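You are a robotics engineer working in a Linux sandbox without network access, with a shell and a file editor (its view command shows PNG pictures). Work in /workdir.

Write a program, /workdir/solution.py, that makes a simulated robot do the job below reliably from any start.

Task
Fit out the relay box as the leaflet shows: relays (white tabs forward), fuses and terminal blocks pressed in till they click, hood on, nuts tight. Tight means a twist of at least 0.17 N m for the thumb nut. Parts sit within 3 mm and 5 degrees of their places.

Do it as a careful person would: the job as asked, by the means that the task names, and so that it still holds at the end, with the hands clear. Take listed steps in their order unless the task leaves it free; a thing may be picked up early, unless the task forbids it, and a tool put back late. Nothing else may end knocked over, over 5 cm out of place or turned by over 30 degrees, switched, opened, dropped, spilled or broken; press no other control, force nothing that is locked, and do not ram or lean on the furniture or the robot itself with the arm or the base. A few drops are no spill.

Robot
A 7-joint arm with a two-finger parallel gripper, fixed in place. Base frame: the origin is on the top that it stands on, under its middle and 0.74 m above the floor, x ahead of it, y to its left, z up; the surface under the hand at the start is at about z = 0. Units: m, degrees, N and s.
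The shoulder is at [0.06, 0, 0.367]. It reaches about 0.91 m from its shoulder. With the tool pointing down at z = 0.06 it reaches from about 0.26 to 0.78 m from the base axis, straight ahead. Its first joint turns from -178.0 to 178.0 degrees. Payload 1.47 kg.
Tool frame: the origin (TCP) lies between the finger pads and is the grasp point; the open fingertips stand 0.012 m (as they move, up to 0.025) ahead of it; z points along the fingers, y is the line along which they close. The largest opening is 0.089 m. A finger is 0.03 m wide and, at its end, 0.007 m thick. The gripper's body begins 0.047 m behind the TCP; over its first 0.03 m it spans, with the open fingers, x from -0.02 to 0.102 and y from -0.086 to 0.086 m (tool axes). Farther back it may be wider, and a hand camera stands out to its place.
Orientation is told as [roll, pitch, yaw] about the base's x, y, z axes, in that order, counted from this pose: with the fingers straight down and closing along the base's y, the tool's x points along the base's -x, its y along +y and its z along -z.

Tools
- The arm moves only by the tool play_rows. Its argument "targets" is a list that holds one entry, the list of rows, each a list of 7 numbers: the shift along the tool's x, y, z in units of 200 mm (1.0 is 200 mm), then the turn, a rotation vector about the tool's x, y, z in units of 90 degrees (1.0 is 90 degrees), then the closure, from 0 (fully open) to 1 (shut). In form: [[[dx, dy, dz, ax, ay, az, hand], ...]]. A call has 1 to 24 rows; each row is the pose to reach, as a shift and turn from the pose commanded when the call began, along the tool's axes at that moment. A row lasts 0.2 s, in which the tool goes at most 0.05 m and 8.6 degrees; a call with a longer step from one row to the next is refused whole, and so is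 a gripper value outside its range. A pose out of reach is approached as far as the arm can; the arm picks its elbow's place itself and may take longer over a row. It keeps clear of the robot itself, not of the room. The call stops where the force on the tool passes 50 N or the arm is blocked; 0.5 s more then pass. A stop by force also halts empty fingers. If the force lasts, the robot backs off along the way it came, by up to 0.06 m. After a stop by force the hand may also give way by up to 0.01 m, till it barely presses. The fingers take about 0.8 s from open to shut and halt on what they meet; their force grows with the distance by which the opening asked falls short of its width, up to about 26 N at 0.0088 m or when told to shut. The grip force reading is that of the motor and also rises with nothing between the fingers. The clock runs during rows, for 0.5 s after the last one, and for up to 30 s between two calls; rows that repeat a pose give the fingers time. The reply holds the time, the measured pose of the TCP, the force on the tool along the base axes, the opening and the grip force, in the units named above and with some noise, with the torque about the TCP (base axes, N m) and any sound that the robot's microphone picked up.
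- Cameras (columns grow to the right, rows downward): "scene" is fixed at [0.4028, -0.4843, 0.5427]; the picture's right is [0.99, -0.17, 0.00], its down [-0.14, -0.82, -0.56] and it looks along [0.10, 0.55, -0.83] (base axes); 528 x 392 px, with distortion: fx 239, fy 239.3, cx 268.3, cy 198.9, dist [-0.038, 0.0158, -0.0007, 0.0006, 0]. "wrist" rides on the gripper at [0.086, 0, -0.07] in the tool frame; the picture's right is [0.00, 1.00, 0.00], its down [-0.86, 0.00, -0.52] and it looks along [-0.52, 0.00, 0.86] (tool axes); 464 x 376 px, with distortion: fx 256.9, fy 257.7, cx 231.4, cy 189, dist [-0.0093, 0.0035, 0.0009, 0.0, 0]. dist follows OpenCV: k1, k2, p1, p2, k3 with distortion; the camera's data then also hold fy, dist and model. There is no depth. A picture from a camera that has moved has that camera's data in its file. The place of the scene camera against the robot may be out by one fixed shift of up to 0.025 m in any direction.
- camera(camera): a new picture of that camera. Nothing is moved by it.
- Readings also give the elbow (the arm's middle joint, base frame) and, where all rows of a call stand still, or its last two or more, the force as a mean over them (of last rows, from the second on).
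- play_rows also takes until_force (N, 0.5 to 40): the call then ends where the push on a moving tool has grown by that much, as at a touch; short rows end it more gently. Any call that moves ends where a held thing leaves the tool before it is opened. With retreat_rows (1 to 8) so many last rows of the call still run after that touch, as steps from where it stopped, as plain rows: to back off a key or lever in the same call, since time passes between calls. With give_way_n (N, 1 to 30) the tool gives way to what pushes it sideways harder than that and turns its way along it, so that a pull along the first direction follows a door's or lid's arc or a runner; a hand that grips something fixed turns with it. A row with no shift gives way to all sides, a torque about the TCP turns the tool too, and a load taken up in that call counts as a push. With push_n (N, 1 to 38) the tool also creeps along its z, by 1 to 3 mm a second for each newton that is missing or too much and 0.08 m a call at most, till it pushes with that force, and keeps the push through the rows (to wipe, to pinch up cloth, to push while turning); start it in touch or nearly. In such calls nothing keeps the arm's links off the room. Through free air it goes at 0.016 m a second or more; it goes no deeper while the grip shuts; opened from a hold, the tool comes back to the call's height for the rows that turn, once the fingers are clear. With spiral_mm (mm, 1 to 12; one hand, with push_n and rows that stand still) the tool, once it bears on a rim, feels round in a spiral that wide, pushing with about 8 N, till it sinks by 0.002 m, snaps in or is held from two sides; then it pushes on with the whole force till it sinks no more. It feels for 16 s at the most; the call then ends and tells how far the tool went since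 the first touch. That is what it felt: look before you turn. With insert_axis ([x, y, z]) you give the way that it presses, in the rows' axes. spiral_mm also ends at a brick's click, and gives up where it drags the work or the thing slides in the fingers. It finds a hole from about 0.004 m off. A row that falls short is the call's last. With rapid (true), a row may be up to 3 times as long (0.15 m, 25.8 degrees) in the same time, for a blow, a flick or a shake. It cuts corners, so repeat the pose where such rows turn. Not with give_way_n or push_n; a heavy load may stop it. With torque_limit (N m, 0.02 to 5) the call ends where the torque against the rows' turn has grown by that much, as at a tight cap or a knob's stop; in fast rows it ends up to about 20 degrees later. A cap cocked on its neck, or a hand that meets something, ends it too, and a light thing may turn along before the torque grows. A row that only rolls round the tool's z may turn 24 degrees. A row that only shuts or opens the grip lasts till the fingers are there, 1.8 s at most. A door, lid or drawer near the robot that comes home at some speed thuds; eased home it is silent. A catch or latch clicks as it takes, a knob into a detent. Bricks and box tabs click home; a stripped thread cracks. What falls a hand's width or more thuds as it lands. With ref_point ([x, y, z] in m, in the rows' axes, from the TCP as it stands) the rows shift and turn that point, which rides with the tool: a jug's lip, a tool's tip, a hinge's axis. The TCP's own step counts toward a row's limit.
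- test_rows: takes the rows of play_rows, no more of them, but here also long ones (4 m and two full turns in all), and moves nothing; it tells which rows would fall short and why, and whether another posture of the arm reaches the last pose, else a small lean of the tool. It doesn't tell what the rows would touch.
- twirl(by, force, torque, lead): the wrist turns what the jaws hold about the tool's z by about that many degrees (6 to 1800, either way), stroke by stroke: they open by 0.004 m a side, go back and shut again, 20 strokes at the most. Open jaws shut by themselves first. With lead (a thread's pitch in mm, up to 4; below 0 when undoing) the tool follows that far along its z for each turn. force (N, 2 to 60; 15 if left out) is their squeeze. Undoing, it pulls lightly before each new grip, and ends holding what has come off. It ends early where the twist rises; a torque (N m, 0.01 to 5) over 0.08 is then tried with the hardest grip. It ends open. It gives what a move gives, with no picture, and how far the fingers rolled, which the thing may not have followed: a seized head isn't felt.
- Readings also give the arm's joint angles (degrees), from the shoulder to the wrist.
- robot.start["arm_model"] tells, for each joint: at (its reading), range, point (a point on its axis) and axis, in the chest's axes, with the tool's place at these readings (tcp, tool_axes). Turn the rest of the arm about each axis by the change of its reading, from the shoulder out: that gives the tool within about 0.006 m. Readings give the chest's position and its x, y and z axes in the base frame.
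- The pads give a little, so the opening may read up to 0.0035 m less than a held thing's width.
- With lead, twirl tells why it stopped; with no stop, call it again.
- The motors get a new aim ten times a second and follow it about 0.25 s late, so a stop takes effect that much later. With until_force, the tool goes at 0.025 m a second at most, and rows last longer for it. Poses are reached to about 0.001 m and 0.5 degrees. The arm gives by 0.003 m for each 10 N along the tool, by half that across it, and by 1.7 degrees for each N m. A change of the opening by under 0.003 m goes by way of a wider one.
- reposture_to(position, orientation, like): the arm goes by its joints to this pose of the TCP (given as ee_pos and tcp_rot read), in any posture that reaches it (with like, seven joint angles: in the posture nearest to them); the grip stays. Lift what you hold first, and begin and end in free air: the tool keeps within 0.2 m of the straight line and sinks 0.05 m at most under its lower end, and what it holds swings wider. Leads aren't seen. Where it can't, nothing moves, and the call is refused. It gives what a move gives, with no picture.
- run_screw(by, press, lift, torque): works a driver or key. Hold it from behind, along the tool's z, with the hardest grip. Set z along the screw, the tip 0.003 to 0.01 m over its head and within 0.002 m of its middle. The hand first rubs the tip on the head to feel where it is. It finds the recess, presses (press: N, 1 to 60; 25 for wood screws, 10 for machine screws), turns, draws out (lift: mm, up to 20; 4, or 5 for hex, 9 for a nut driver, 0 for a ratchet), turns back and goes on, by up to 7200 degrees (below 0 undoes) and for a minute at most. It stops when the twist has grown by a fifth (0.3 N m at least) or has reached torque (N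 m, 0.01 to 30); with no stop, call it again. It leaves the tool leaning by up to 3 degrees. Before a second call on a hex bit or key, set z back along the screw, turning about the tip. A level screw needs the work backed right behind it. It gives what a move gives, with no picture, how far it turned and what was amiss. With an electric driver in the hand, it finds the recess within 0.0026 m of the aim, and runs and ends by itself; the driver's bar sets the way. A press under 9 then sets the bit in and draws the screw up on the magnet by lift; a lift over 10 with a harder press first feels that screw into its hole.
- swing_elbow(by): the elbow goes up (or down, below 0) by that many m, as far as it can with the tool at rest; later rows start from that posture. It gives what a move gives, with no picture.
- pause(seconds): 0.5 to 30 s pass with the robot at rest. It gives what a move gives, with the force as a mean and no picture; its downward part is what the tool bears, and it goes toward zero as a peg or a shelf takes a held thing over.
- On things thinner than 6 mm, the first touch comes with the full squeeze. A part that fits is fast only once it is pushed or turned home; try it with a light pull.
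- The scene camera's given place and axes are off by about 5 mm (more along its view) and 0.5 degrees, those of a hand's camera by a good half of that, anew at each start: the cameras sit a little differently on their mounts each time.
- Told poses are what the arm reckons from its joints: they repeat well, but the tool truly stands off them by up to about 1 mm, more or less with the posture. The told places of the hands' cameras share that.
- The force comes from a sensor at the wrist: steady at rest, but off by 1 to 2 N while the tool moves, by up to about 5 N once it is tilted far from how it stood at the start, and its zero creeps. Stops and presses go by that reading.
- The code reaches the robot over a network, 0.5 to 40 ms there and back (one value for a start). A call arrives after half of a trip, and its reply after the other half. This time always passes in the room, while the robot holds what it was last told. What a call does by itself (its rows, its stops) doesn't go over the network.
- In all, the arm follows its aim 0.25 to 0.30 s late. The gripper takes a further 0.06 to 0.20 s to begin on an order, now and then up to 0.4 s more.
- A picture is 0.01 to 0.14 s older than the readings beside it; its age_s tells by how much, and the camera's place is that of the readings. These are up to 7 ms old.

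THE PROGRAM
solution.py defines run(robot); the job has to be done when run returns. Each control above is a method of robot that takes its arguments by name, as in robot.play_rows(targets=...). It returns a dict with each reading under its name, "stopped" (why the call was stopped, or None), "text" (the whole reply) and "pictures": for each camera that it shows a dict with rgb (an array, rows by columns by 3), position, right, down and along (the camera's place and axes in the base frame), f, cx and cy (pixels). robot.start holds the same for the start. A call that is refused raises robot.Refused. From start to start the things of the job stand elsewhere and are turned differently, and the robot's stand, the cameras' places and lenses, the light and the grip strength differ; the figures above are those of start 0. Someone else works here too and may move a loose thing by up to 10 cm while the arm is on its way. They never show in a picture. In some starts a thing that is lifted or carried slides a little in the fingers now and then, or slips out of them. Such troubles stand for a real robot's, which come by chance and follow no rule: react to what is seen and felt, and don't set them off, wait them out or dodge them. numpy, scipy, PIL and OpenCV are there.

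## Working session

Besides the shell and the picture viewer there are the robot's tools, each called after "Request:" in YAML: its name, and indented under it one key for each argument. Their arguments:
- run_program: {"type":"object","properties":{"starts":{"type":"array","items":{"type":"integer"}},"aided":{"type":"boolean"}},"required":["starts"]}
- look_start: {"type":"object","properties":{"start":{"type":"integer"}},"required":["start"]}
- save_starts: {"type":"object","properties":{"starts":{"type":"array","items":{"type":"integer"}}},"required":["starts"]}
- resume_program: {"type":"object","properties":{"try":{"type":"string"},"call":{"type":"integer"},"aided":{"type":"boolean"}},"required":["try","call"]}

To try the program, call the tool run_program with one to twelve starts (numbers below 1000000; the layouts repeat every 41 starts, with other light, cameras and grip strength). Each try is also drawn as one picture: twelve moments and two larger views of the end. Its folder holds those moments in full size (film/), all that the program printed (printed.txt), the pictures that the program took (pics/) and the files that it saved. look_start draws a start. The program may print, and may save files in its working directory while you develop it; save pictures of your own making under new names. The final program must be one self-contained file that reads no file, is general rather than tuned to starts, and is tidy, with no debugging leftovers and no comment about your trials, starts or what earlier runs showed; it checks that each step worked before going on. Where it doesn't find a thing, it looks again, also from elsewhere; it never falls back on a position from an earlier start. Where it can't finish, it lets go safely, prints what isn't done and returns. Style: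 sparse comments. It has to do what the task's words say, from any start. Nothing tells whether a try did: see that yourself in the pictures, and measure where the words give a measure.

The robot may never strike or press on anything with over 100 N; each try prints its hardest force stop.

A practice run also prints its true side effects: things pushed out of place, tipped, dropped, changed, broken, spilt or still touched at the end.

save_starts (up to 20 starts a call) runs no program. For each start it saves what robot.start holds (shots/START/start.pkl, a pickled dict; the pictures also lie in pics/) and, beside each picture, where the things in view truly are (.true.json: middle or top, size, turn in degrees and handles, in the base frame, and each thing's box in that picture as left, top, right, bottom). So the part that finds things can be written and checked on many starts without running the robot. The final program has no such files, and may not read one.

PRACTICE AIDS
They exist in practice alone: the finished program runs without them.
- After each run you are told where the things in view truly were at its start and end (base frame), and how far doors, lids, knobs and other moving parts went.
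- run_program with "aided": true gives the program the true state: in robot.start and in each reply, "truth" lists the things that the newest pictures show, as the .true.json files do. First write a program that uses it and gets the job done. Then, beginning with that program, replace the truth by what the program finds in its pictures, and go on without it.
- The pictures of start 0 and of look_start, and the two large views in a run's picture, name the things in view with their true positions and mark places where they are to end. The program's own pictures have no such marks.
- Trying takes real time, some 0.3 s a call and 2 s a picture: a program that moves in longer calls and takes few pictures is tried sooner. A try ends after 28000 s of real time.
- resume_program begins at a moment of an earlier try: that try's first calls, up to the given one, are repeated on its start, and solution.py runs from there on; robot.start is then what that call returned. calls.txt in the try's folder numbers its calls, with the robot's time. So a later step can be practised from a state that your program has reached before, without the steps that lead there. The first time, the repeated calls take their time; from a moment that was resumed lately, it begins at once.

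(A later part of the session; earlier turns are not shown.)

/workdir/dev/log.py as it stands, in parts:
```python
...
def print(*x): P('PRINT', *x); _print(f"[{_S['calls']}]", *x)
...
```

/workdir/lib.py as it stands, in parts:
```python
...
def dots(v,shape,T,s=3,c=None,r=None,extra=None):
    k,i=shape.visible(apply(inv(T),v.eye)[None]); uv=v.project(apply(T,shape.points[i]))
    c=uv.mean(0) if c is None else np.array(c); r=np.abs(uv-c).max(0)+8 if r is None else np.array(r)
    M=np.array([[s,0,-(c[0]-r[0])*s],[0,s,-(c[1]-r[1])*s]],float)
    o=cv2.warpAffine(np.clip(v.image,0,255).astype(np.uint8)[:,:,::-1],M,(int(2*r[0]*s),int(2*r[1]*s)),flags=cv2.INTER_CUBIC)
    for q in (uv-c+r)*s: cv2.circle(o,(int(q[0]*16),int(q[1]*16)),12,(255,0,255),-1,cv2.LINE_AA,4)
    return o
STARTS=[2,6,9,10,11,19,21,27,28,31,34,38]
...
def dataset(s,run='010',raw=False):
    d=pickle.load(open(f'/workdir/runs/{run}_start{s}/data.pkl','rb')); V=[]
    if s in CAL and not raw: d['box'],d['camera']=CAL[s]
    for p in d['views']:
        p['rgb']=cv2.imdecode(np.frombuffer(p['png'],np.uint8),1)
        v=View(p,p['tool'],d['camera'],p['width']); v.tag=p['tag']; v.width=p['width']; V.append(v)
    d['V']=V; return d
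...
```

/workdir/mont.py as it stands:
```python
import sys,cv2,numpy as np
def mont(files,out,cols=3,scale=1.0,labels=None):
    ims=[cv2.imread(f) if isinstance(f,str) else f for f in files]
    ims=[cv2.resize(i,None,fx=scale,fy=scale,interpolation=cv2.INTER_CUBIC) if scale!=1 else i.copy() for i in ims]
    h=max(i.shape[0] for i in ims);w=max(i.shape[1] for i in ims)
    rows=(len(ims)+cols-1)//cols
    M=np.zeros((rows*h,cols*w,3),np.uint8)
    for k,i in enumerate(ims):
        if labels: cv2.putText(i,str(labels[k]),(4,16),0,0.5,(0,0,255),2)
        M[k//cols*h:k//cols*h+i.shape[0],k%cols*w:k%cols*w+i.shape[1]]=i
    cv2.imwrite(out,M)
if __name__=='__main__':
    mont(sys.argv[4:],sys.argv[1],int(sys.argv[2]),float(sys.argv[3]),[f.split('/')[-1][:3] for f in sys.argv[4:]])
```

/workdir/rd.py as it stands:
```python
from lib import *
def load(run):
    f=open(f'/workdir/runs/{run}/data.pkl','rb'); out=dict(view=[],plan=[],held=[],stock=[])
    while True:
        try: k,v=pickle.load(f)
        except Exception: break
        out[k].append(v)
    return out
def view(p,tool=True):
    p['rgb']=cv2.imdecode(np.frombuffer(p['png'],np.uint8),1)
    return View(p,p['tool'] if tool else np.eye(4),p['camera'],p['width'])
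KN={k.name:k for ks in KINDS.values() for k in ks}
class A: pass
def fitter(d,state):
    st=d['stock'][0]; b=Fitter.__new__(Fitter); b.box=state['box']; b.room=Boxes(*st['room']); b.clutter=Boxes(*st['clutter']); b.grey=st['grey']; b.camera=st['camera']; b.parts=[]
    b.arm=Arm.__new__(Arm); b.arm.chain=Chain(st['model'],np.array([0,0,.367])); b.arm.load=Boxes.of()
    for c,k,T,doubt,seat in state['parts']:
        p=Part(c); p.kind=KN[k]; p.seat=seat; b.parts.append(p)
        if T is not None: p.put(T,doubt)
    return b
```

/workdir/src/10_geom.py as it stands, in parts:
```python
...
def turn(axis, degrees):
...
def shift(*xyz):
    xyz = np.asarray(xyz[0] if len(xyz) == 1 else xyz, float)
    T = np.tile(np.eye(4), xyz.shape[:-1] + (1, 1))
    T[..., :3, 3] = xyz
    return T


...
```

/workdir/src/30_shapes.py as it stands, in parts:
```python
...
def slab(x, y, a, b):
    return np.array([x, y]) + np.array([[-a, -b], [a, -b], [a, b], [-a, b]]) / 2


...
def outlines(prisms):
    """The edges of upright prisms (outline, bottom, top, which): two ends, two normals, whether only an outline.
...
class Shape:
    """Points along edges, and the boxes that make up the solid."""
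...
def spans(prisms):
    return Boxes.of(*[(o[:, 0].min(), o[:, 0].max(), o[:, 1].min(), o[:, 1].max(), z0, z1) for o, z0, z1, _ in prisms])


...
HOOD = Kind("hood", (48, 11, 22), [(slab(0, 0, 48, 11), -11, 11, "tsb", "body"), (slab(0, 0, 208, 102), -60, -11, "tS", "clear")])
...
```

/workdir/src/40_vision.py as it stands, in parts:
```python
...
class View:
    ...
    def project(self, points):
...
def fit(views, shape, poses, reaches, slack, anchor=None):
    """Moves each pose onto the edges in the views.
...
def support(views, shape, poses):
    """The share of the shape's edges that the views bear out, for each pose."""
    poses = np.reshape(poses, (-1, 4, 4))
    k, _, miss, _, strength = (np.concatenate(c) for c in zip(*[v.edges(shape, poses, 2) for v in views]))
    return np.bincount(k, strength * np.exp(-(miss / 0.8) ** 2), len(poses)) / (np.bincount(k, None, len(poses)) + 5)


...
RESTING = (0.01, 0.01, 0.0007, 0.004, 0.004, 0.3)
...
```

```bash
cd /workdir; ls runs | tail -20; grep -v "  pic" runs/011*/log.txt | cut -c1-230 | sed -n 14,110p
```

```text
009_start22
009_start6
010_start10
010_start11
010_start19
010_start2
010_start21
010_start27
010_start28
010_start31
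010_start34
010_start38
010_start6
010_start9
011_start0
011_start7
012_start0
012_start10
012_start6
012_start7
runs/011_start0/log.txt:[18 21s] stock black nut [ -75.7 -189.7   10.6] lean 15
runs/011_start0/log.txt:[18 21s] stock white fuse [275.1  92.6  13.5] lean 90
runs/011_start0/log.txt:[24 56s]   locate blue relay q0.70 [ 60.2 117.3  30. ] lean 0 2 {'relay': 2.79}
runs/011_start0/log.txt:[24 56s] PLAN blue relay seat c5 w16+8 tilt 0/0 [ 60.2 117.3  30. ] -> [54. 43. 51.]
runs/011_start0/log.txt:[29 68s]   shown blue relay 1.0 [-0.2 -0.1 -0.  -0.  -0.   0.3]
runs/011_start0/log.txt:[31 71s]      play_rows {'until_force': 4} [ 60.1 117.2  51.2] F [-0.3 -0.3  0. ] w24.3    
runs/011_start0/log.txt:[33 74s]   took w16.0 [ 0.2  0.  -0.   0.  -0.1 -0.2]
runs/011_start0/log.txt:[37 80s]   in hand [-0.6  0.  -0.3  0.  -1.  -0. ] w16.0
runs/011_start0/log.txt:[39 83s]      play_rows {'until_force': 3} [54.  43.3 82.2] F [-0.1 -0.1  0. ] w16.0    
runs/011_start0/log.txt:[40 90s]      play_rows {'push_n': 25, 'spiral_mm': 4} [54.4 43.  72. ] F [-0.2 -0.4  0.6] w16.0 stopped in row 3: it sank and bears again, or is held from two sides; the commanded pose is now the measured 
runs/011_start0/log.txt:[40 90s]   proud -0.0 off [ 0.4 -0.3 -0.  -0.6  0.3 -0.2]
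runs/011_start0/log.txt:[49 100s]   locate blue relay q0.73 [122.4 102.7  30.5] lean 0 2 {'relay': 3.22}
runs/011_start0/log.txt:[49 100s] PLAN blue relay seat c4 w16+8 tilt 0/0 [122.4 102.7  30.5] -> [-54.  43.  51.]
runs/011_start0/log.txt:[52 107s]   shown blue relay 0.86 [ 0.6 -0.6 -0.   0.   0.   0.2]
runs/011_start0/log.txt:[54 110s]      play_rows {'until_force': 4} [123.2 102.5  51.2] F [-0.1  0.   0. ] w23.6    
runs/011_start0/log.txt:[56 113s]   took w16.0 [-0.1  0.  -0.5 -0.2  0.  -0.1]
runs/011_start0/log.txt:[60 118s]   in hand [-0.8 -0.1  0.2  0.  -0.9 -0. ] w16.0
runs/011_start0/log.txt:[62 121s]      play_rows {'until_force': 3} [-54.1  44.   81.9] F [-0.4  0.  -0.5] w16.0    
runs/011_start0/log.txt:[63 125s]      play_rows {'push_n': 25, 'spiral_mm': 4} [-53.5  43.7  72.3] F [-0.6  0.   0.6] w16.0 stopped in row 3: it sank and bears again, or is held from two sides; the commanded pose is now the measu
runs/011_start0/log.txt:[63 125s]   proud 0.3 off [ 0.3 -0.2  0.3 -0.5  0.3  0.1]
runs/011_start0/log.txt:[70 133s]   locate orange relay q0.78 [243.1  51.5  29.5] lean 0 2 {'relay': 3.4}
runs/011_start0/log.txt:[70 133s]   locate white fuse q0.70 [275.5  92.8  12.8] lean 87 2 {'fuse': 2.86}
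runs/011_start0/log.txt:[70 133s] PLAN orange relay seat c4 w16+8 tilt 0/0 [243.1  51.5  29.5] -> [18. 43. 51.]
runs/011_start0/log.txt:[73 138s]   shown orange relay 0.85 [-0.  -0.   0.   0.  -0.  -0.1]
runs/011_start0/log.txt:[75 141s]      play_rows {'until_force': 4} [242.7  51.4  51.3] F [-0.3 -0.1  0.1] w24.3    
runs/011_start0/log.txt:[77 144s]   took w16.0 [0.  0.  0.6 0.  0.2 0.2]
runs/011_start0/log.txt:[81 148s]   in hand [-1.4  0.   0.8  0.   2.2  0. ] w16.0
runs/011_start0/log.txt:[83 151s]      play_rows {'until_force': 3} [17.3 45.3 83.3] F [-0.3  0.  -0.3] w16.0    
runs/011_start0/log.txt:[84 156s]      play_rows {'push_n': 25, 'spiral_mm': 4} [18.1 44.  72. ] F [-0.9 -0.5  0.4] w16.0 stopped in row 3: it sank and bears again, or is held from two sides; the commanded pose is now the measured
runs/011_start0/log.txt:[84 156s]   proud -1.6 off [ 0.1 -1.2 -1.6  0.2  0.1  0.3]
runs/011_start0/log.txt:[93 166s]   locate orange relay q0.80 [ 304.  -140.3   29.6] lean 0 2 {'relay': 3.39}
runs/011_start0/log.txt:[93 166s]   locate green 3 q0.79 [ 266.8 -177.    24.4] lean 0 2 {6: 1.33, 3: 2.33, 5: 1.68, 4: 1.91}
runs/011_start0/log.txt:[93 166s] PLAN orange relay seat c4 w16+8 tilt 0/0 [ 304.  -140.3   29.6] -> [-18.  43.  51.]
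runs/011_start0/log.txt:[96 173s]   shown orange relay 0.84 [-0.3  0.4 -0.   0.  -0.   0.3]
runs/011_start0/log.txt:[98 176s]      play_rows {'until_force': 4} [ 303.2 -139.9   51.3] F [-0.3  0.1 -0.2] w23.6    
runs/011_start0/log.txt:[100 179s]   took w16.0 [ 0.1  0.   0.4 -0.2 -0.  -0. ]
runs/011_start0/log.txt:[104 183s]   in hand [-1.4  0.1  1.6 -0.1  0.7  0. ] w16.0
runs/011_start0/log.txt:[106 186s]      play_rows {'until_force': 3} [-18.2  44.3  84.1] F [-0.2  0.2  0. ] w16.0    
runs/011_start0/log.txt:[107 190s]      play_rows {'push_n': 25, 'spiral_mm': 4} [-17.8  43.5  71.9] F [-0.4 -0.2  0.6] w16.0 stopped in row 3: it sank and bears again, or is held from two sides; the commanded pose is now the meas
runs/011_start0/log.txt:[107 190s]   proud -2.4 off [ 0.3 -1.1 -2.4 -0.2 -0.2  0.4]
runs/011_start0/log.txt:[118 203s]   locate red fuse q0.74 [ 263.6 -229.     5.2] lean 87 2 {'fuse': 3.01}
runs/011_start0/log.txt:[118 203s] PLAN red fuse stand c11 w28+8 tilt 47/40 [ 263.6 -229.     5.2] -> [315. -20.  28.]
runs/011_start0/log.txt:[123 210s]   shown red fuse 0.99 [ 0.4 -0.2 -0.   0.   0.  -0.1]
runs/011_start0/log.txt:[125 214s]      play_rows {'until_force': 4} [ 251.1 -227.3   29.6] F [-0.4 -0.1  0. ] w35.9    
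runs/011_start0/log.txt:[127 216s]   took w27.9 [-0.3  0.   0.2 -0.2 -0.  -0.1]
runs/011_start0/log.txt:[131 223s]   in hand [-2.8  0.   3.  -0.2  2.9  0. ] w27.9
runs/011_start0/log.txt:[133 226s]      play_rows {'until_force': 3} [285.8 -19.5  51. ] F [-0.4 -0.3  0. ] w27.9    
runs/011_start0/log.txt:[134 234s]      play_rows {'push_n': 5, 'spiral_mm': 4} [290.  -21.2  41.1] F [0.4 0.6 1.1] w27.6 stopped in row 3: it sank and bears again, or is held from two sides; the commanded pose is now the measured
runs/011_start0/log.txt:[134 234s]   proud 0.2 off [ 3.8 -1.1  0.2  0.3 -0.5  0.3]
runs/011_start0/log.txt:[136 236s] PLAN red fuse seat c6 w12+8 tilt 0/0 [315. -20.  28.] -> [-54.  -3.  48.]
runs/011_start0/log.txt:[141 243s]   shown red fuse 1.0 [-0.9 -0.3  0.  -0.  -0.   0.5]
runs/011_start0/log.txt:[143 246s]      play_rows {'until_force': 4} [314.4 -23.8  46.3] F [-0.4  0.   0.1] w19.6    
runs/011_start0/log.txt:[145 248s]   took w11.6 [-0.1  0.  -0.   0.1 -0.  -0. ]
runs/011_start0/log.txt:[149 253s]   in hand [-2.4 -0.   2.2 -0.2 -1.2 -0. ] w11.6
runs/011_start0/log.txt:[151 256s]      play_rows {'until_force': 3} [-53.9  -3.7  78.3] F [-0.1  0.  -0.1] w11.6    
runs/011_start0/log.txt:[152 261s]      play_rows {'push_n': 25, 'spiral_mm': 4} [-53.4  -5.6  66. ] F [-0.1  0.2  0.8] w11.6 stopped in row 3: it sank and bears again, or is held from two sides; the commanded pose is now the meas
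runs/011_start0/log.txt:[152 261s]   proud -2.5 off [ 0.6 -1.4 -2.5  0.4 -0.1  0.2]
runs/011_start0/log.txt:[159 269s]   locate yellow fuse q0.74 [-132.  -114.7   13.6] lean 87 2 {'fuse': 3.0}
runs/011_start0/log.txt:[159 269s]   locate black nut q0.68 [-161.1 -161.8   17.2] lean 0 2 {'nut': 2.45}
runs/011_start0/log.txt:[159 269s] PLAN yellow fuse table c6 w28+8 tilt 3/0 [-132.  -114.7   13.6] -> [  40.  -260.     6.1]
runs/011_start0/log.txt:[164 279s]   shown yellow fuse 0.99 [ 0.2 -0.1 -0.   0.  -0.   0.2]
runs/011_start0/log.txt:[166 282s]      play_rows {'until_force': 4} [-132.3 -112.6   33.6] F [-0.2  0.1  0.2] w36.5    
runs/011_start0/log.txt:[168 285s]   took w27.9 [-0.1  0.  -0.1  0.  -0.1  0.2]
runs/011_start0/log.txt:[172 290s]   in hand [-2.3  0.1  2.2  0.1  0.9 -0. ] w27.9
runs/011_start0/log.txt:[174 293s]      play_rows {'until_force': 3} [  45.5 -260.1   33. ] F [-0.3 -0.1  0.2] w27.9    
runs/011_start0/log.txt:[175 295s]      play_rows {'until_force': 2} [  45.6 -259.9   28.2] F [-0.1 -0.3  0.3] w27.9    
runs/011_start0/log.txt:[182 302s]   locate yellow fuse q0.74 [  42.6 -260.1    5.3] lean 87 2 {'fuse': 3.03}
runs/011_start0/log.txt:[182 302s] PLAN yellow fuse stand c10 w28+8 tilt 42/45 [  42.6 -260.1    5.3] -> [215. -20.  28.]
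runs/011_start0/log.txt:[187 310s]   shown yellow fuse 1.0 [-0.3  0.7 -0.   0.   0.   0. ]
runs/011_start0/log.txt:[189 313s]      play_rows {'until_force': 4} [  51.6 -260.1   29.6] F [-0.6  0.5 -0.2] w36.5    
runs/011_start0/log.txt:[191 316s]   took w27.6 [ 0.   0.  -0.3 -0.1 -0.  -0. ]
runs/011_start0/log.txt:[194 319s] REFUSED reposture_to it found no way there; nothing moved
runs/011_start0/log.txt:[194 319s] PRINT yellow fuse: reposture_to was refused: it found no way there; nothing moved
runs/011_start0/log.txt:[196 326s]      play_rows {'until_force': 3} [ 100.3 -340.4   49.6] F [-0.3  0.1  0.1] w27.6    
runs/011_start0/log.txt:[197 328s]      play_rows {'until_force': 3} [ 100.6 -340.3   37.4] F [-0.3 -0.2  0.2] w27.6 stopped in row 6: the force on the tool changed by as much as was asked; the commanded pose now lies on the row's
runs/011_start0/log.txt:[204 336s]   locate yellow fuse q0.77 [ 109.1 -339.1    5.3] lean 90 2 {'fuse': 3.13}
runs/011_start0/log.txt:[208 341s]   locate yellow fuse q0.64 [ 109.3 -339.2    5.6] lean 87 2 {'fuse': 2.63}
runs/011_start0/log.txt:[208 341s] PLAN yellow fuse stand c10 w28+8 tilt 42/45 [ 109.3 -339.2    5.6] -> [215. -20.  28.]
runs/011_start0/log.txt:[213 348s]   shown yellow fuse 1.0 [ 0.3  0.2 -0.   0.   0.   0. ]
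runs/011_start0/log.txt:[215 351s]      play_rows {'until_force': 4} [ 119.2 -337.9   29.9] F [-0.1  0.6 -0.2] w36.5    
runs/011_start0/log.txt:[217 354s]   took w27.6 [ 0.   0.   0.4 -0.2 -0.   0. ]
runs/011_start0/log.txt:[220 357s] REFUSED reposture_to it found no way there; nothing moved
runs/011_start0/log.txt:[220 357s] PRINT yellow fuse: reposture_to was refused: it found no way there; nothing moved
runs/011_start0/log.txt:[222 364s]      play_rows {'until_force': 3} [ 100.2 -339.7   50.1] F [-0.2  0.2  0.2] w27.6    
runs/011_start0/log.txt:[223 366s]      play_rows {'until_force': 3} [ 100.6 -340.5   38.5] F [-0.1  0.1  0. ] w27.6 stopped in row 6: the force on the tool changed by as much as was asked; the commanded pose now lies on the row's
runs/011_start0/log.txt:[230 373s]   locate yellow fuse q0.76 [ 108.1 -339.4    5.2] lean 87 2 {'fuse': 3.08}
runs/011_start0/log.txt:[234 378s]   locate yellow fuse q0.64 [ 108.  -339.8    5.8] lean 87 2 {'fuse': 2.65}
runs/011_start0/log.txt:[234 378s] PLAN yellow fuse stand c10 w28+8 tilt 42/45 [ 108.  -339.8    5.8] -> [215. -20.  28.]
runs/011_start0/log.txt:[239 385s]   shown yellow fuse 1.0 [ 0.7  0.2 -0.   0.   0.   0. ]
runs/011_start0/log.txt:[241 388s]      play_rows {'until_force': 4} [ 117.6 -338.3   29.7] F [-0.2  0.4 -0.4] w36.5    
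runs/011_start0/log.txt:[243 391s]   took w27.6 [ 0.1  0.  -0.3 -0.   0.1 -0.1]
runs/011_start0/log.txt:[246 394s] REFUSED reposture_to it found no way there; nothing moved
runs/011_start0/log.txt:[246 394s] PRINT yellow fuse: reposture_to was refused: it found no way there; nothing moved
runs/011_start0/log.txt:[248 401s]      play_rows {'until_force': 3} [ 100.6 -340.    49.9] F [-0.1  0.4  0.3] w27.6    
runs/011_start0/log.txt:[249 403s]      play_rows {'until_force': 3} [ 100.6 -340.    38. ] F [-0.2  0.1  0. ] w27.6 stopped in row 6: the force on the tool changed by as much as was asked; the commanded pose now lies on the row's
runs/011_start0/log.txt:[256 410s]   locate yellow fuse q0.78 [ 105.6 -339.5    5.1] lean 90 2 {'fuse': 3.15}
runs/011_start0/log.txt:[260 415s]   locate yellow fuse q0.66 [ 105.8 -339.7    5.4] lean 87 2 {'fuse': 2.73}
```

```bash
cd /workdir; grep -v "  pic" runs/011*/log.txt | cut -c1-260 | tail -42; cat lib.py | head -40
```

```text
runs/011_start7/log.txt:[35 77s]      play_rows {'until_force': 3} [54.1 44.2 84.6] F [0.  0.1 0.1] w16.1    
runs/011_start7/log.txt:[36 82s]      play_rows {'push_n': 25, 'spiral_mm': 4} [54.5 42.5 71.4] F [ 0.2 -0.5  1.4] w16.1 stopped in row 3: it sank and bears again, or is held from two sides; the commanded pose is now the measured one snap [-0.0021, 0.0001, -0.
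runs/011_start7/log.txt:[36 82s]   proud -3.4 off [ 0.5 -1.9 -3.4 -0.2  0.1  0.1]
runs/011_start7/log.txt:[47 98s]   locate blue relay q0.70 [ -81.9 -170.8   30.2] lean 0 2 {'relay': 2.98}
runs/011_start7/log.txt:[47 98s] PLAN blue relay seat c6 w16+8 tilt 0/0 [ -81.9 -170.8   30.2] -> [-54.  43.  51.]
runs/011_start7/log.txt:[50 104s]   shown blue relay 0.88 [-0.9  0.8  0.  -0.  -0.   0.3]
runs/011_start7/log.txt:[52 108s]      play_rows {'until_force': 4} [ -78.3 -168.5   52. ] F [ 0.  -0.1  0.2] w24.4    
runs/011_start7/log.txt:[54 110s]   took w16.1 [ 0.4  0.   0.5  0.1 -0.  -0.1]
runs/011_start7/log.txt:[54 110s] PRINT blue relay: no clear way
runs/011_start7/log.txt:[54 110s] Traceback (most recent call last):
runs/011_start7/log.txt:  File "solution.py", line 1554, in install
runs/011_start7/log.txt:    known = self.handle(part)
runs/011_start7/log.txt:  File "solution.py", line 1520, in handle
runs/011_start7/log.txt:    self.arm.travel(raised(move.goal @ inv(held), clear), move.second, self.obstacles())
runs/011_start7/log.txt:    ~~~~~~~~~~~~~~~^^^^^^^^^^^^^^^^^^^^^^^^^^^^^^^^^^^^^^^^^^^^^^^^^^^^^^^^^^^^^^^^^^^^^
runs/011_start7/log.txt:  File "solution.py", line 436, in travel
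runs/011_start7/log.txt:    raise Trouble("no clear way")
runs/011_start7/log.txt:<run_path>.Trouble: no clear way
runs/011_start7/log.txt:
runs/011_start7/log.txt:During handling of the above exception, another exception occurred:
runs/011_start7/log.txt:
runs/011_start7/log.txt:Traceback (most recent call last):
runs/011_start7/log.txt:  File "solution.py", line 1627, in run
runs/011_start7/log.txt:    try: _run(_Robot(robot))
runs/011_start7/log.txt:         ~~~~^^^^^^^^^^^^^^^
runs/011_start7/log.txt:  File "solution.py", line 1570, in run
runs/011_start7/log.txt:    Fitter(robot).work()
runs/011_start7/log.txt:    ~~~~~~~~~~~~~~~~~~^^
runs/011_start7/log.txt:  File "solution.py", line 1566, in work
runs/011_start7/log.txt:    self.install(part)
runs/011_start7/log.txt:    ~~~~~~~~~~~~^^^^^^
runs/011_start7/log.txt:  File "solution.py", line 1557, in install
runs/011_start7/log.txt:    self.abandon(part)
runs/011_start7/log.txt:    ~~~~~~~~~~~~^^^^^^
runs/011_start7/log.txt:  File "solution.py", line 1541, in abandon
runs/011_start7/log.txt:    arm.travel(tools[cost.argmin()], postures[cost.argmin()], self.obstacles())
runs/011_start7/log.txt:    ~~~~~~~~~~^^^^^^^^^^^^^^^^^^^^^^^^^^^^^^^^^^^^^^^^^^^^^^^^^^^^^^^^^^^^^^^^^
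runs/011_start7/log.txt:  File "solution.py", line 436, in travel
runs/011_start7/log.txt:    raise Trouble("no clear way")
runs/011_start7/log.txt:<run_path>.Trouble: no clear way
runs/011_start7/log.txt:
runs/011_start7/log.txt:[54 110s] END cpu 39 ['hood hood', 'blue relay', 'orange relay', 'orange relay', 'green 6', 'green 5', 'green 4', 'green 3', 'red fuse', 'yellow fuse', 'purple fuse', 'black nut', 'black nut', 'white fuse']
import glob as _g
for _f in sorted(_g.glob('/workdir/src/[0-8]*.py')):
    exec(compile(open(_f).read(),_f,'exec'))
import pickle,time,sys,json
from mont import mont
np.set_printoptions(precision=2,suppress=True,linewidth=200)
def dots(v,shape,T,s=3,c=None,r=None,extra=None):
    k,i=shape.visible(apply(inv(T),v.eye)[None]); uv=v.project(apply(T,shape.points[i]))
    c=uv.mean(0) if c is None else np.array(c); r=np.abs(uv-c).max(0)+8 if r is None else np.array(r)
    M=np.array([[s,0,-(c[0]-r[0])*s],[0,s,-(c[1]-r[1])*s]],float)
    o=cv2.warpAffine(np.clip(v.image,0,255).astype(np.uint8)[:,:,::-1],M,(int(2*r[0]*s),int(2*r[1]*s)),flags=cv2.INTER_CUBIC)
    for q in (uv-c+r)*s: cv2.circle(o,(int(q[0]*16),int(q[1]*16)),12,(255,0,255),-1,cv2.LINE_AA,4)
    return o
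STARTS=[2,6,9,10,11,19,21,27,28,31,34,38]
import os
CAL=pickle.load(open('/workdir/cal3.pkl','rb')) if os.path.exists('/workdir/cal3.pkl') else {}
def dataset(s,run='010',raw=False):
    d=pickle.load(open(f'/workdir/runs/{run}_start{s}/data.pkl','rb')); V=[]
    if s in CAL and not raw: d['box'],d['camera']=CAL[s]
    for p in d['views']:
        p['rgb']=cv2.imdecode(np.frombuffer(p['png'],np.uint8),1)
        v=View(p,p['tool'],d['camera'],p['width']); v.tag=p['tag']; v.width=p['width']; V.append(v)
    d['V']=V; return d
def cut(v,X,r=36,s=1.6):
    c=v.project(np.array(X)); M=np.array([[s,0,-(c[0]-r)*s],[0,s,-(c[1]-r)*s]],float)
    return cv2.warpAffine(np.clip(v.image,0,255).astype(np.uint8)[:,:,::-1],M,(int(2*r*s),int(2*r*s)),flags=cv2.INTER_CUBIC)[::-1,::-1].copy()
```

```bash
cd /workdir; grep -v "  pic" runs/011_start0/log.txt | cut -c1-330 | grep -n -A14 "locate hood" | tail -42; cat t_bias.py; cat t_spot.py
```

```text
306:[771 1200s]   locate hood hood q0.51 [-245.1   25.    65.4] lean 0 2 {'hood': 2.18}
307-[771 1200s] PLAN hood hood seat c4 w11+8 tilt 0/0 [-245.1   25.    65.4] -> [ 0. 17. 87.]
308-[774 1205s]   shown hood hood 0.97 [-1.1  1.1 -0.   0.   0.  -0.2]
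309-[776 1208s]      play_rows {'until_force': 4} [-246.7   25.2   84. ] F [ 0.4 -0.2  0.9] w18.8    
310-[778 1211s]   took w12.0 [ 0.   0.   0.2  0.1 -0.1 -0.2]
311-[782 1215s]   in hand [ 2.2 -0.1 -3.2  1.5  0.2  0.1] w12.0
312-[784 1220s]      play_rows {'until_force': 3} [ -2.   16.8 117.3] F [ 0.2 -0.2 -0.8] w12.0    
313-[785 1238s]      play_rows {'push_n': 8, 'spiral_mm': 4} [ -3.   17.1 102.8] F [ -0.5 -14.6   9.1] w12.3   [-0.0023, 0.0011, -0.0016] 
314-[785 1238s]   proud 0.5 off [-0.7  0.   0.5  0.8 -0.6  1. ]
315-[793 1251s]   locate black nut q0.68 [-161.3 -161.7   17.3] lean 0 2 {'nut': 2.38}
316-[793 1251s] PLAN black nut seat c6 w24+8 tilt 0/0 [-161.3 -161.7   17.3] -> [-87.  17.  85.]
317-[798 1260s]   shown black nut 0.59 [ 0.  -0.2  0.  -0.   0.   0. ]
318-[800 1264s]      play_rows {'until_force': 4} [-160.4 -161.5   38.5] F [ 0.3 -0.1  0.9] w32.5    
319-[802 1266s]   took w25.3 [ 0.1  0.   0.6 -0.1  0.1 -0.1]
320-[804 1268s] REFUSED reposture_to it found no way there; nothing moved
from rd import *
d=load('011_start0')
for h in d['held']:
    v=view(d['view'][h['n']],False); k=KN[h['kind']]; T=h['prior']; out=f"{h['colour']:7}"
    for bev in (0,.2,.4):
        sh=Shape.__new__(Shape); sh.__dict__=dict(k.shape.__dict__); sh.points=k.shape.points-bev*MM*(k.shape.left+k.shape.right)*(np.abs(k.shape.points)>k.half-.0012).sum(1,keepdims=True).clip(1,2).__sub__(1)*(np.abs(k.shape.points[:,2:])<k.half[2]+1e-4)
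        F=fit([v],sh,T,(4,3,2,1.5,1.5),(.003,.0003,.003,.01,.06,.005),T)[0]
        out+=f" {(motion(T,F)*np.repeat([1e3,57.3],3))[[0,2,4]].round(1)!s:18} s{support([v],sh,F)[0]:.2f}"
    print(out)
from lib import *
from multiprocessing import Pool
cv2.setNumThreads(1)
def colour_of(n): return 'green' if 'block' in n else 'black' if 'nut' in n else 'hood' if 'hood' in n else n.split()[0]
def bench(d):
    b=Bench.__new__(Bench); b.parts=[Part(c) for c,n in STOCK.items() for _ in range(n)]; b.box=d['box']; b.camera=d['camera']; return b
def one(s):
    d=dataset(s); b=bench(d); t0=time.time(); b.take_stock(d['V'][:9]); t0=time.time()-t0
    T=[t for t in d['truth'] if 'size' in t and (t['size'][0]<.05 or 'hood' in t['name'])]; out=f'{s} {t0:.0f}s '
    Q=[]
    for p in b.parts:
        if p.pose is None: out+=f'| {p} LOST '; continue
        P=apply(p.pose,p.kind.corners); c=(P.max(0)+P.min(0))/2
        t=min((t for t in T if colour_of(t['name'])==p.colour),key=lambda t:norm(c-t['centre']))
        e=norm(c-t['centre'])*1e3; Q.append(p.quality)
        if e>6 or abs(lean(p.pose)-t['tilt'])>15 or p.quality<.4: out+=f"| {p} q{p.quality:.2f} e{e:.0f} lean {lean(p.pose):.0f}/{t['tilt']} {(apply(inv(b.box),c)*1e3).round()} "
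    return out+f' minq {min(Q):.2f}'
if __name__=='__main__':
    for o in Pool(2).map(one,[int(a) for a in sys.argv[1:]] or STARTS): print(o)
```

```bash
cd /workdir; export OMP_NUM_THREADS=1 OPENBLAS_NUM_THREADS=1; cat > t_hood.py <<'E'
from lib import *
ims=[]
for s in (2,9):
    d=dataset(s); t=[t for t in d['truth'] if 'hood' in t['name']][0]; print({k:v for k,v in t.items() if k!='box'})
    V=[v for v in d['V'] if 'hood' in str(v.tag)]; print([v.tag for v in V])
    T=shift(t['centre'][0],t['centre'][1],.0685)@turn('z',t['turn'] if 'turn' in t else t['yaw'])
    P=fit(V,HOOD.shape,np.array([T,T@turn('z',90)]),(5,4,3,2,2),RESTING,np.array([T,T@turn('z',90)])); q=support(V,HOOD.shape,P); T=P[q.argmax()]; print(q,T[:3,3]*1e3)
    for v in V[:2]: ims.append(dots(v,HOOD.shape,T,2,v.project(T[:3,3]-[0,0,.015]),(150,110)))
mont(ims,'v/m.png',2,1)
E
python t_hood.py
```

```text
{'name': 'clear hood', 'centre': [0.311, 0.205, 0.044], 'size': [0.208, 0.102, 0.071], 'yaw': -45.0, 'tilt': 0, 'foot_top_z': [0.008, 0.079]}
[('clear hood', (0.311, 0.205, 0.044)), ('clear hood', (0.311, 0.205, 0.044))]
[0.57 0.09] [311.11 205.07  65.38]
{'name': 'clear hood', 'centre': [0.075, 0.365, 0.044], 'size': [0.208, 0.102, 0.071], 'yaw': 0.0, 'tilt': 0, 'foot_top_z': [0.008, 0.079]}
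[('clear hood', (0.075, 0.365, 0.044)), ('clear hood', (0.075, 0.365, 0.044))]
[0.62 0.13] [ 74.58 364.9   65.3 ]
```

View /workdir/v/m.png

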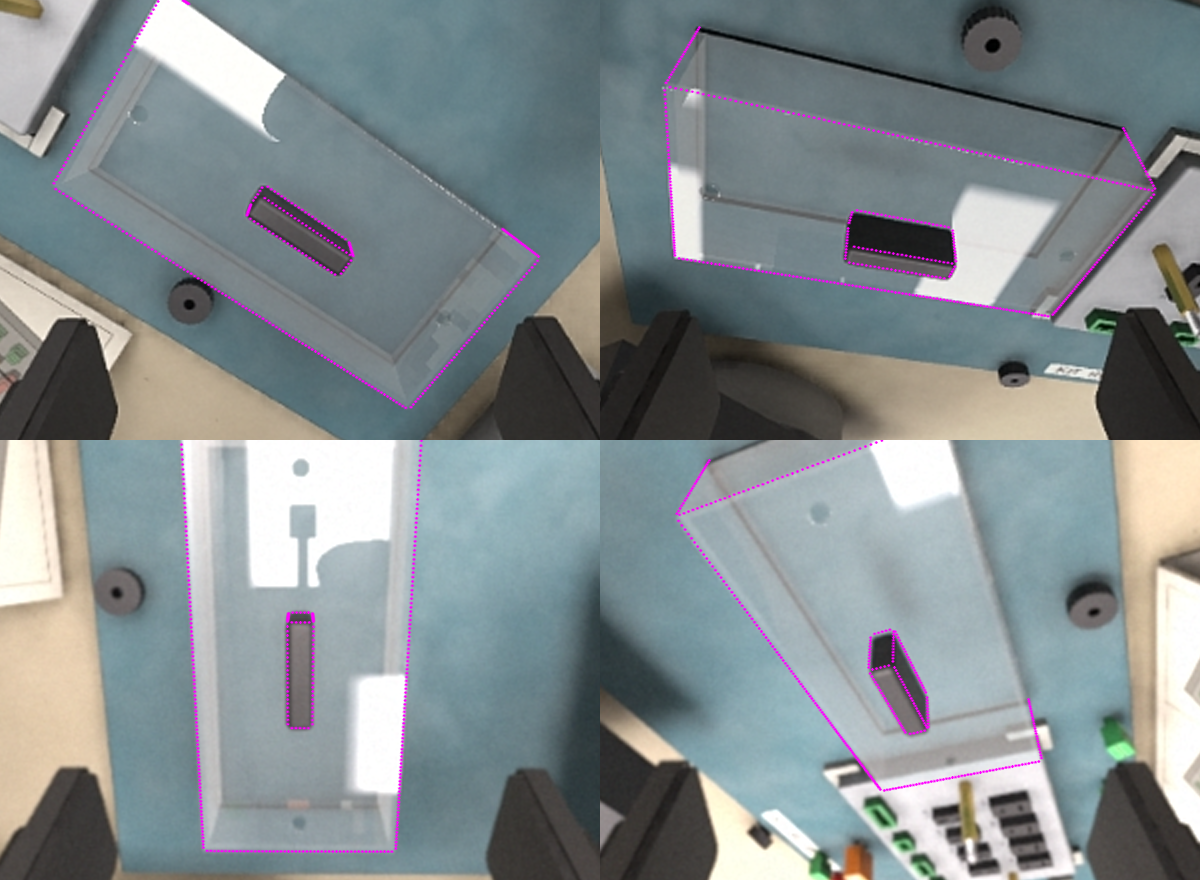

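```bash
cd /workdir; export OMP_NUM_THREADS=1 OPENBLAS_NUM_THREADS=1; cat > t_hood2.py <<'E'
from lib import *
D=[]
for s in STARTS[:8]:
    d=dataset(s); t=[t for t in d['truth'] if 'hood' in t['name']][0]
    V=[v for v in d['V'] if 'hood' in str(v.tag)]
    D.append((V,shift(t['centre'][0],t['centre'][1],0)@turn('z',t['yaw'])))
def test(pr,solid=None):
    sh=Shape(outlines(pr),spans(pr),2); Z=[];Q=[]
    for V,T in D:
        P=fit(V,sh,T,(3,2,2,1.5),(.002,.002,1e-5,1e-4,1e-4,.02),T); Q.append(support(V,sh,P)[0])
    return np.mean(Q)
for top in (53,54,55,56,57,58):
    print('plate',top,[round(test([(slab(0,0,L,W),8,top,'tS')]),2) for L,W in ((206,100),(207,101),(208,102),(209,103))])
for top in (76,77,78,79):
  for bot in (54,56,57,58):
    print('handle',top,bot,[round(test([(slab(0,0,L,W),bot,top,'TSB')]),2) for L,W in ((47,10),(48,10.5),(48,11),(49,11),(50,12))])
E
python t_hood2.py
```

```text
plate 53 [np.float64(0.42), np.float64(0.49), np.float64(0.6), np.float64(0.55)]
plate 54 [np.float64(0.43), np.float64(0.53), np.float64(0.57), np.float64(0.48)]
plate 55 [np.float64(0.49), np.float64(0.55), np.float64(0.5), np.float64(0.4)]
plate 56 [np.float64(0.49), np.float64(0.49), np.float64(0.39), np.float64(0.34)]
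plate 57 [np.float64(0.46), np.float64(0.4), np.float64(0.32), np.float64(0.31)]
plate 58 [np.float64(0.39), np.float64(0.33), np.float64(0.3), np.float64(0.29)]
handle 76 54 [np.float64(0.68), np.float64(0.58), np.float64(0.58), np.float64(0.58), np.float64(0.48)]
handle 76 56 [np.float64(0.64), np.float64(0.66), np.float64(0.7), np.float64(0.67), np.float64(0.59)]
handle 76 57 [np.float64(0.56), np.float64(0.6), np.float64(0.67), np.float64(0.67), np.float64(0.66)]
handle 76 58 [np.float64(0.58), np.float64(0.53), np.float64(0.61), np.float64(0.61), np.float64(0.67)]
handle 77 54 [np.float64(0.68), np.float64(0.64), np.float64(0.67), np.float64(0.65), np.float64(0.48)]
handle 77 56 [np.float64(0.67), np.float64(0.74), np.float64(0.79), np.float64(0.77), np.float64(0.57)]
handle 77 57 [np.float64(0.6), np.float64(0.67), np.float64(0.77), np.float64(0.77), np.float64(0.64)]
handle 77 58 [np.float64(0.58), np.float64(0.58), np.float64(0.7), np.float64(0.7), np.float64(0.66)]
handle 78 54 [np.float64(0.67), np.float64(0.7), np.float64(0.68), np.float64(0.64), np.float64(0.45)]
handle 78 56 [np.float64(0.7), np.float64(0.79), np.float64(0.8), np.float64(0.75), np.float64(0.49)]
handle 78 57 [np.float64(0.61), np.float64(0.73), np.float64(0.78), np.float64(0.76), np.float64(0.53)]
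handle 78 58 [np.float64(0.54), np.float64(0.65), np.float64(0.72), np.float64(0.7), np.float64(0.54)]
handle 79 54 [np.float64(0.63), np.float64(0.63), np.float64(0.59), np.float64(0.55), np.float64(0.41)]
handle 79 56 [np.float64(0.68), np.float64(0.73), np.float64(0.71), np.float64(0.66), np.float64(0.45)]
handle 79 57 [np.float64(0.62), np.float64(0.68), np.float64(0.69), np.float64(0.66), np.float64(0.46)]
handle 79 58 [np.float64(0.57), np.float64(0.61), np.float64(0.64), np.float64(0.62), np.float64(0.46)]
```

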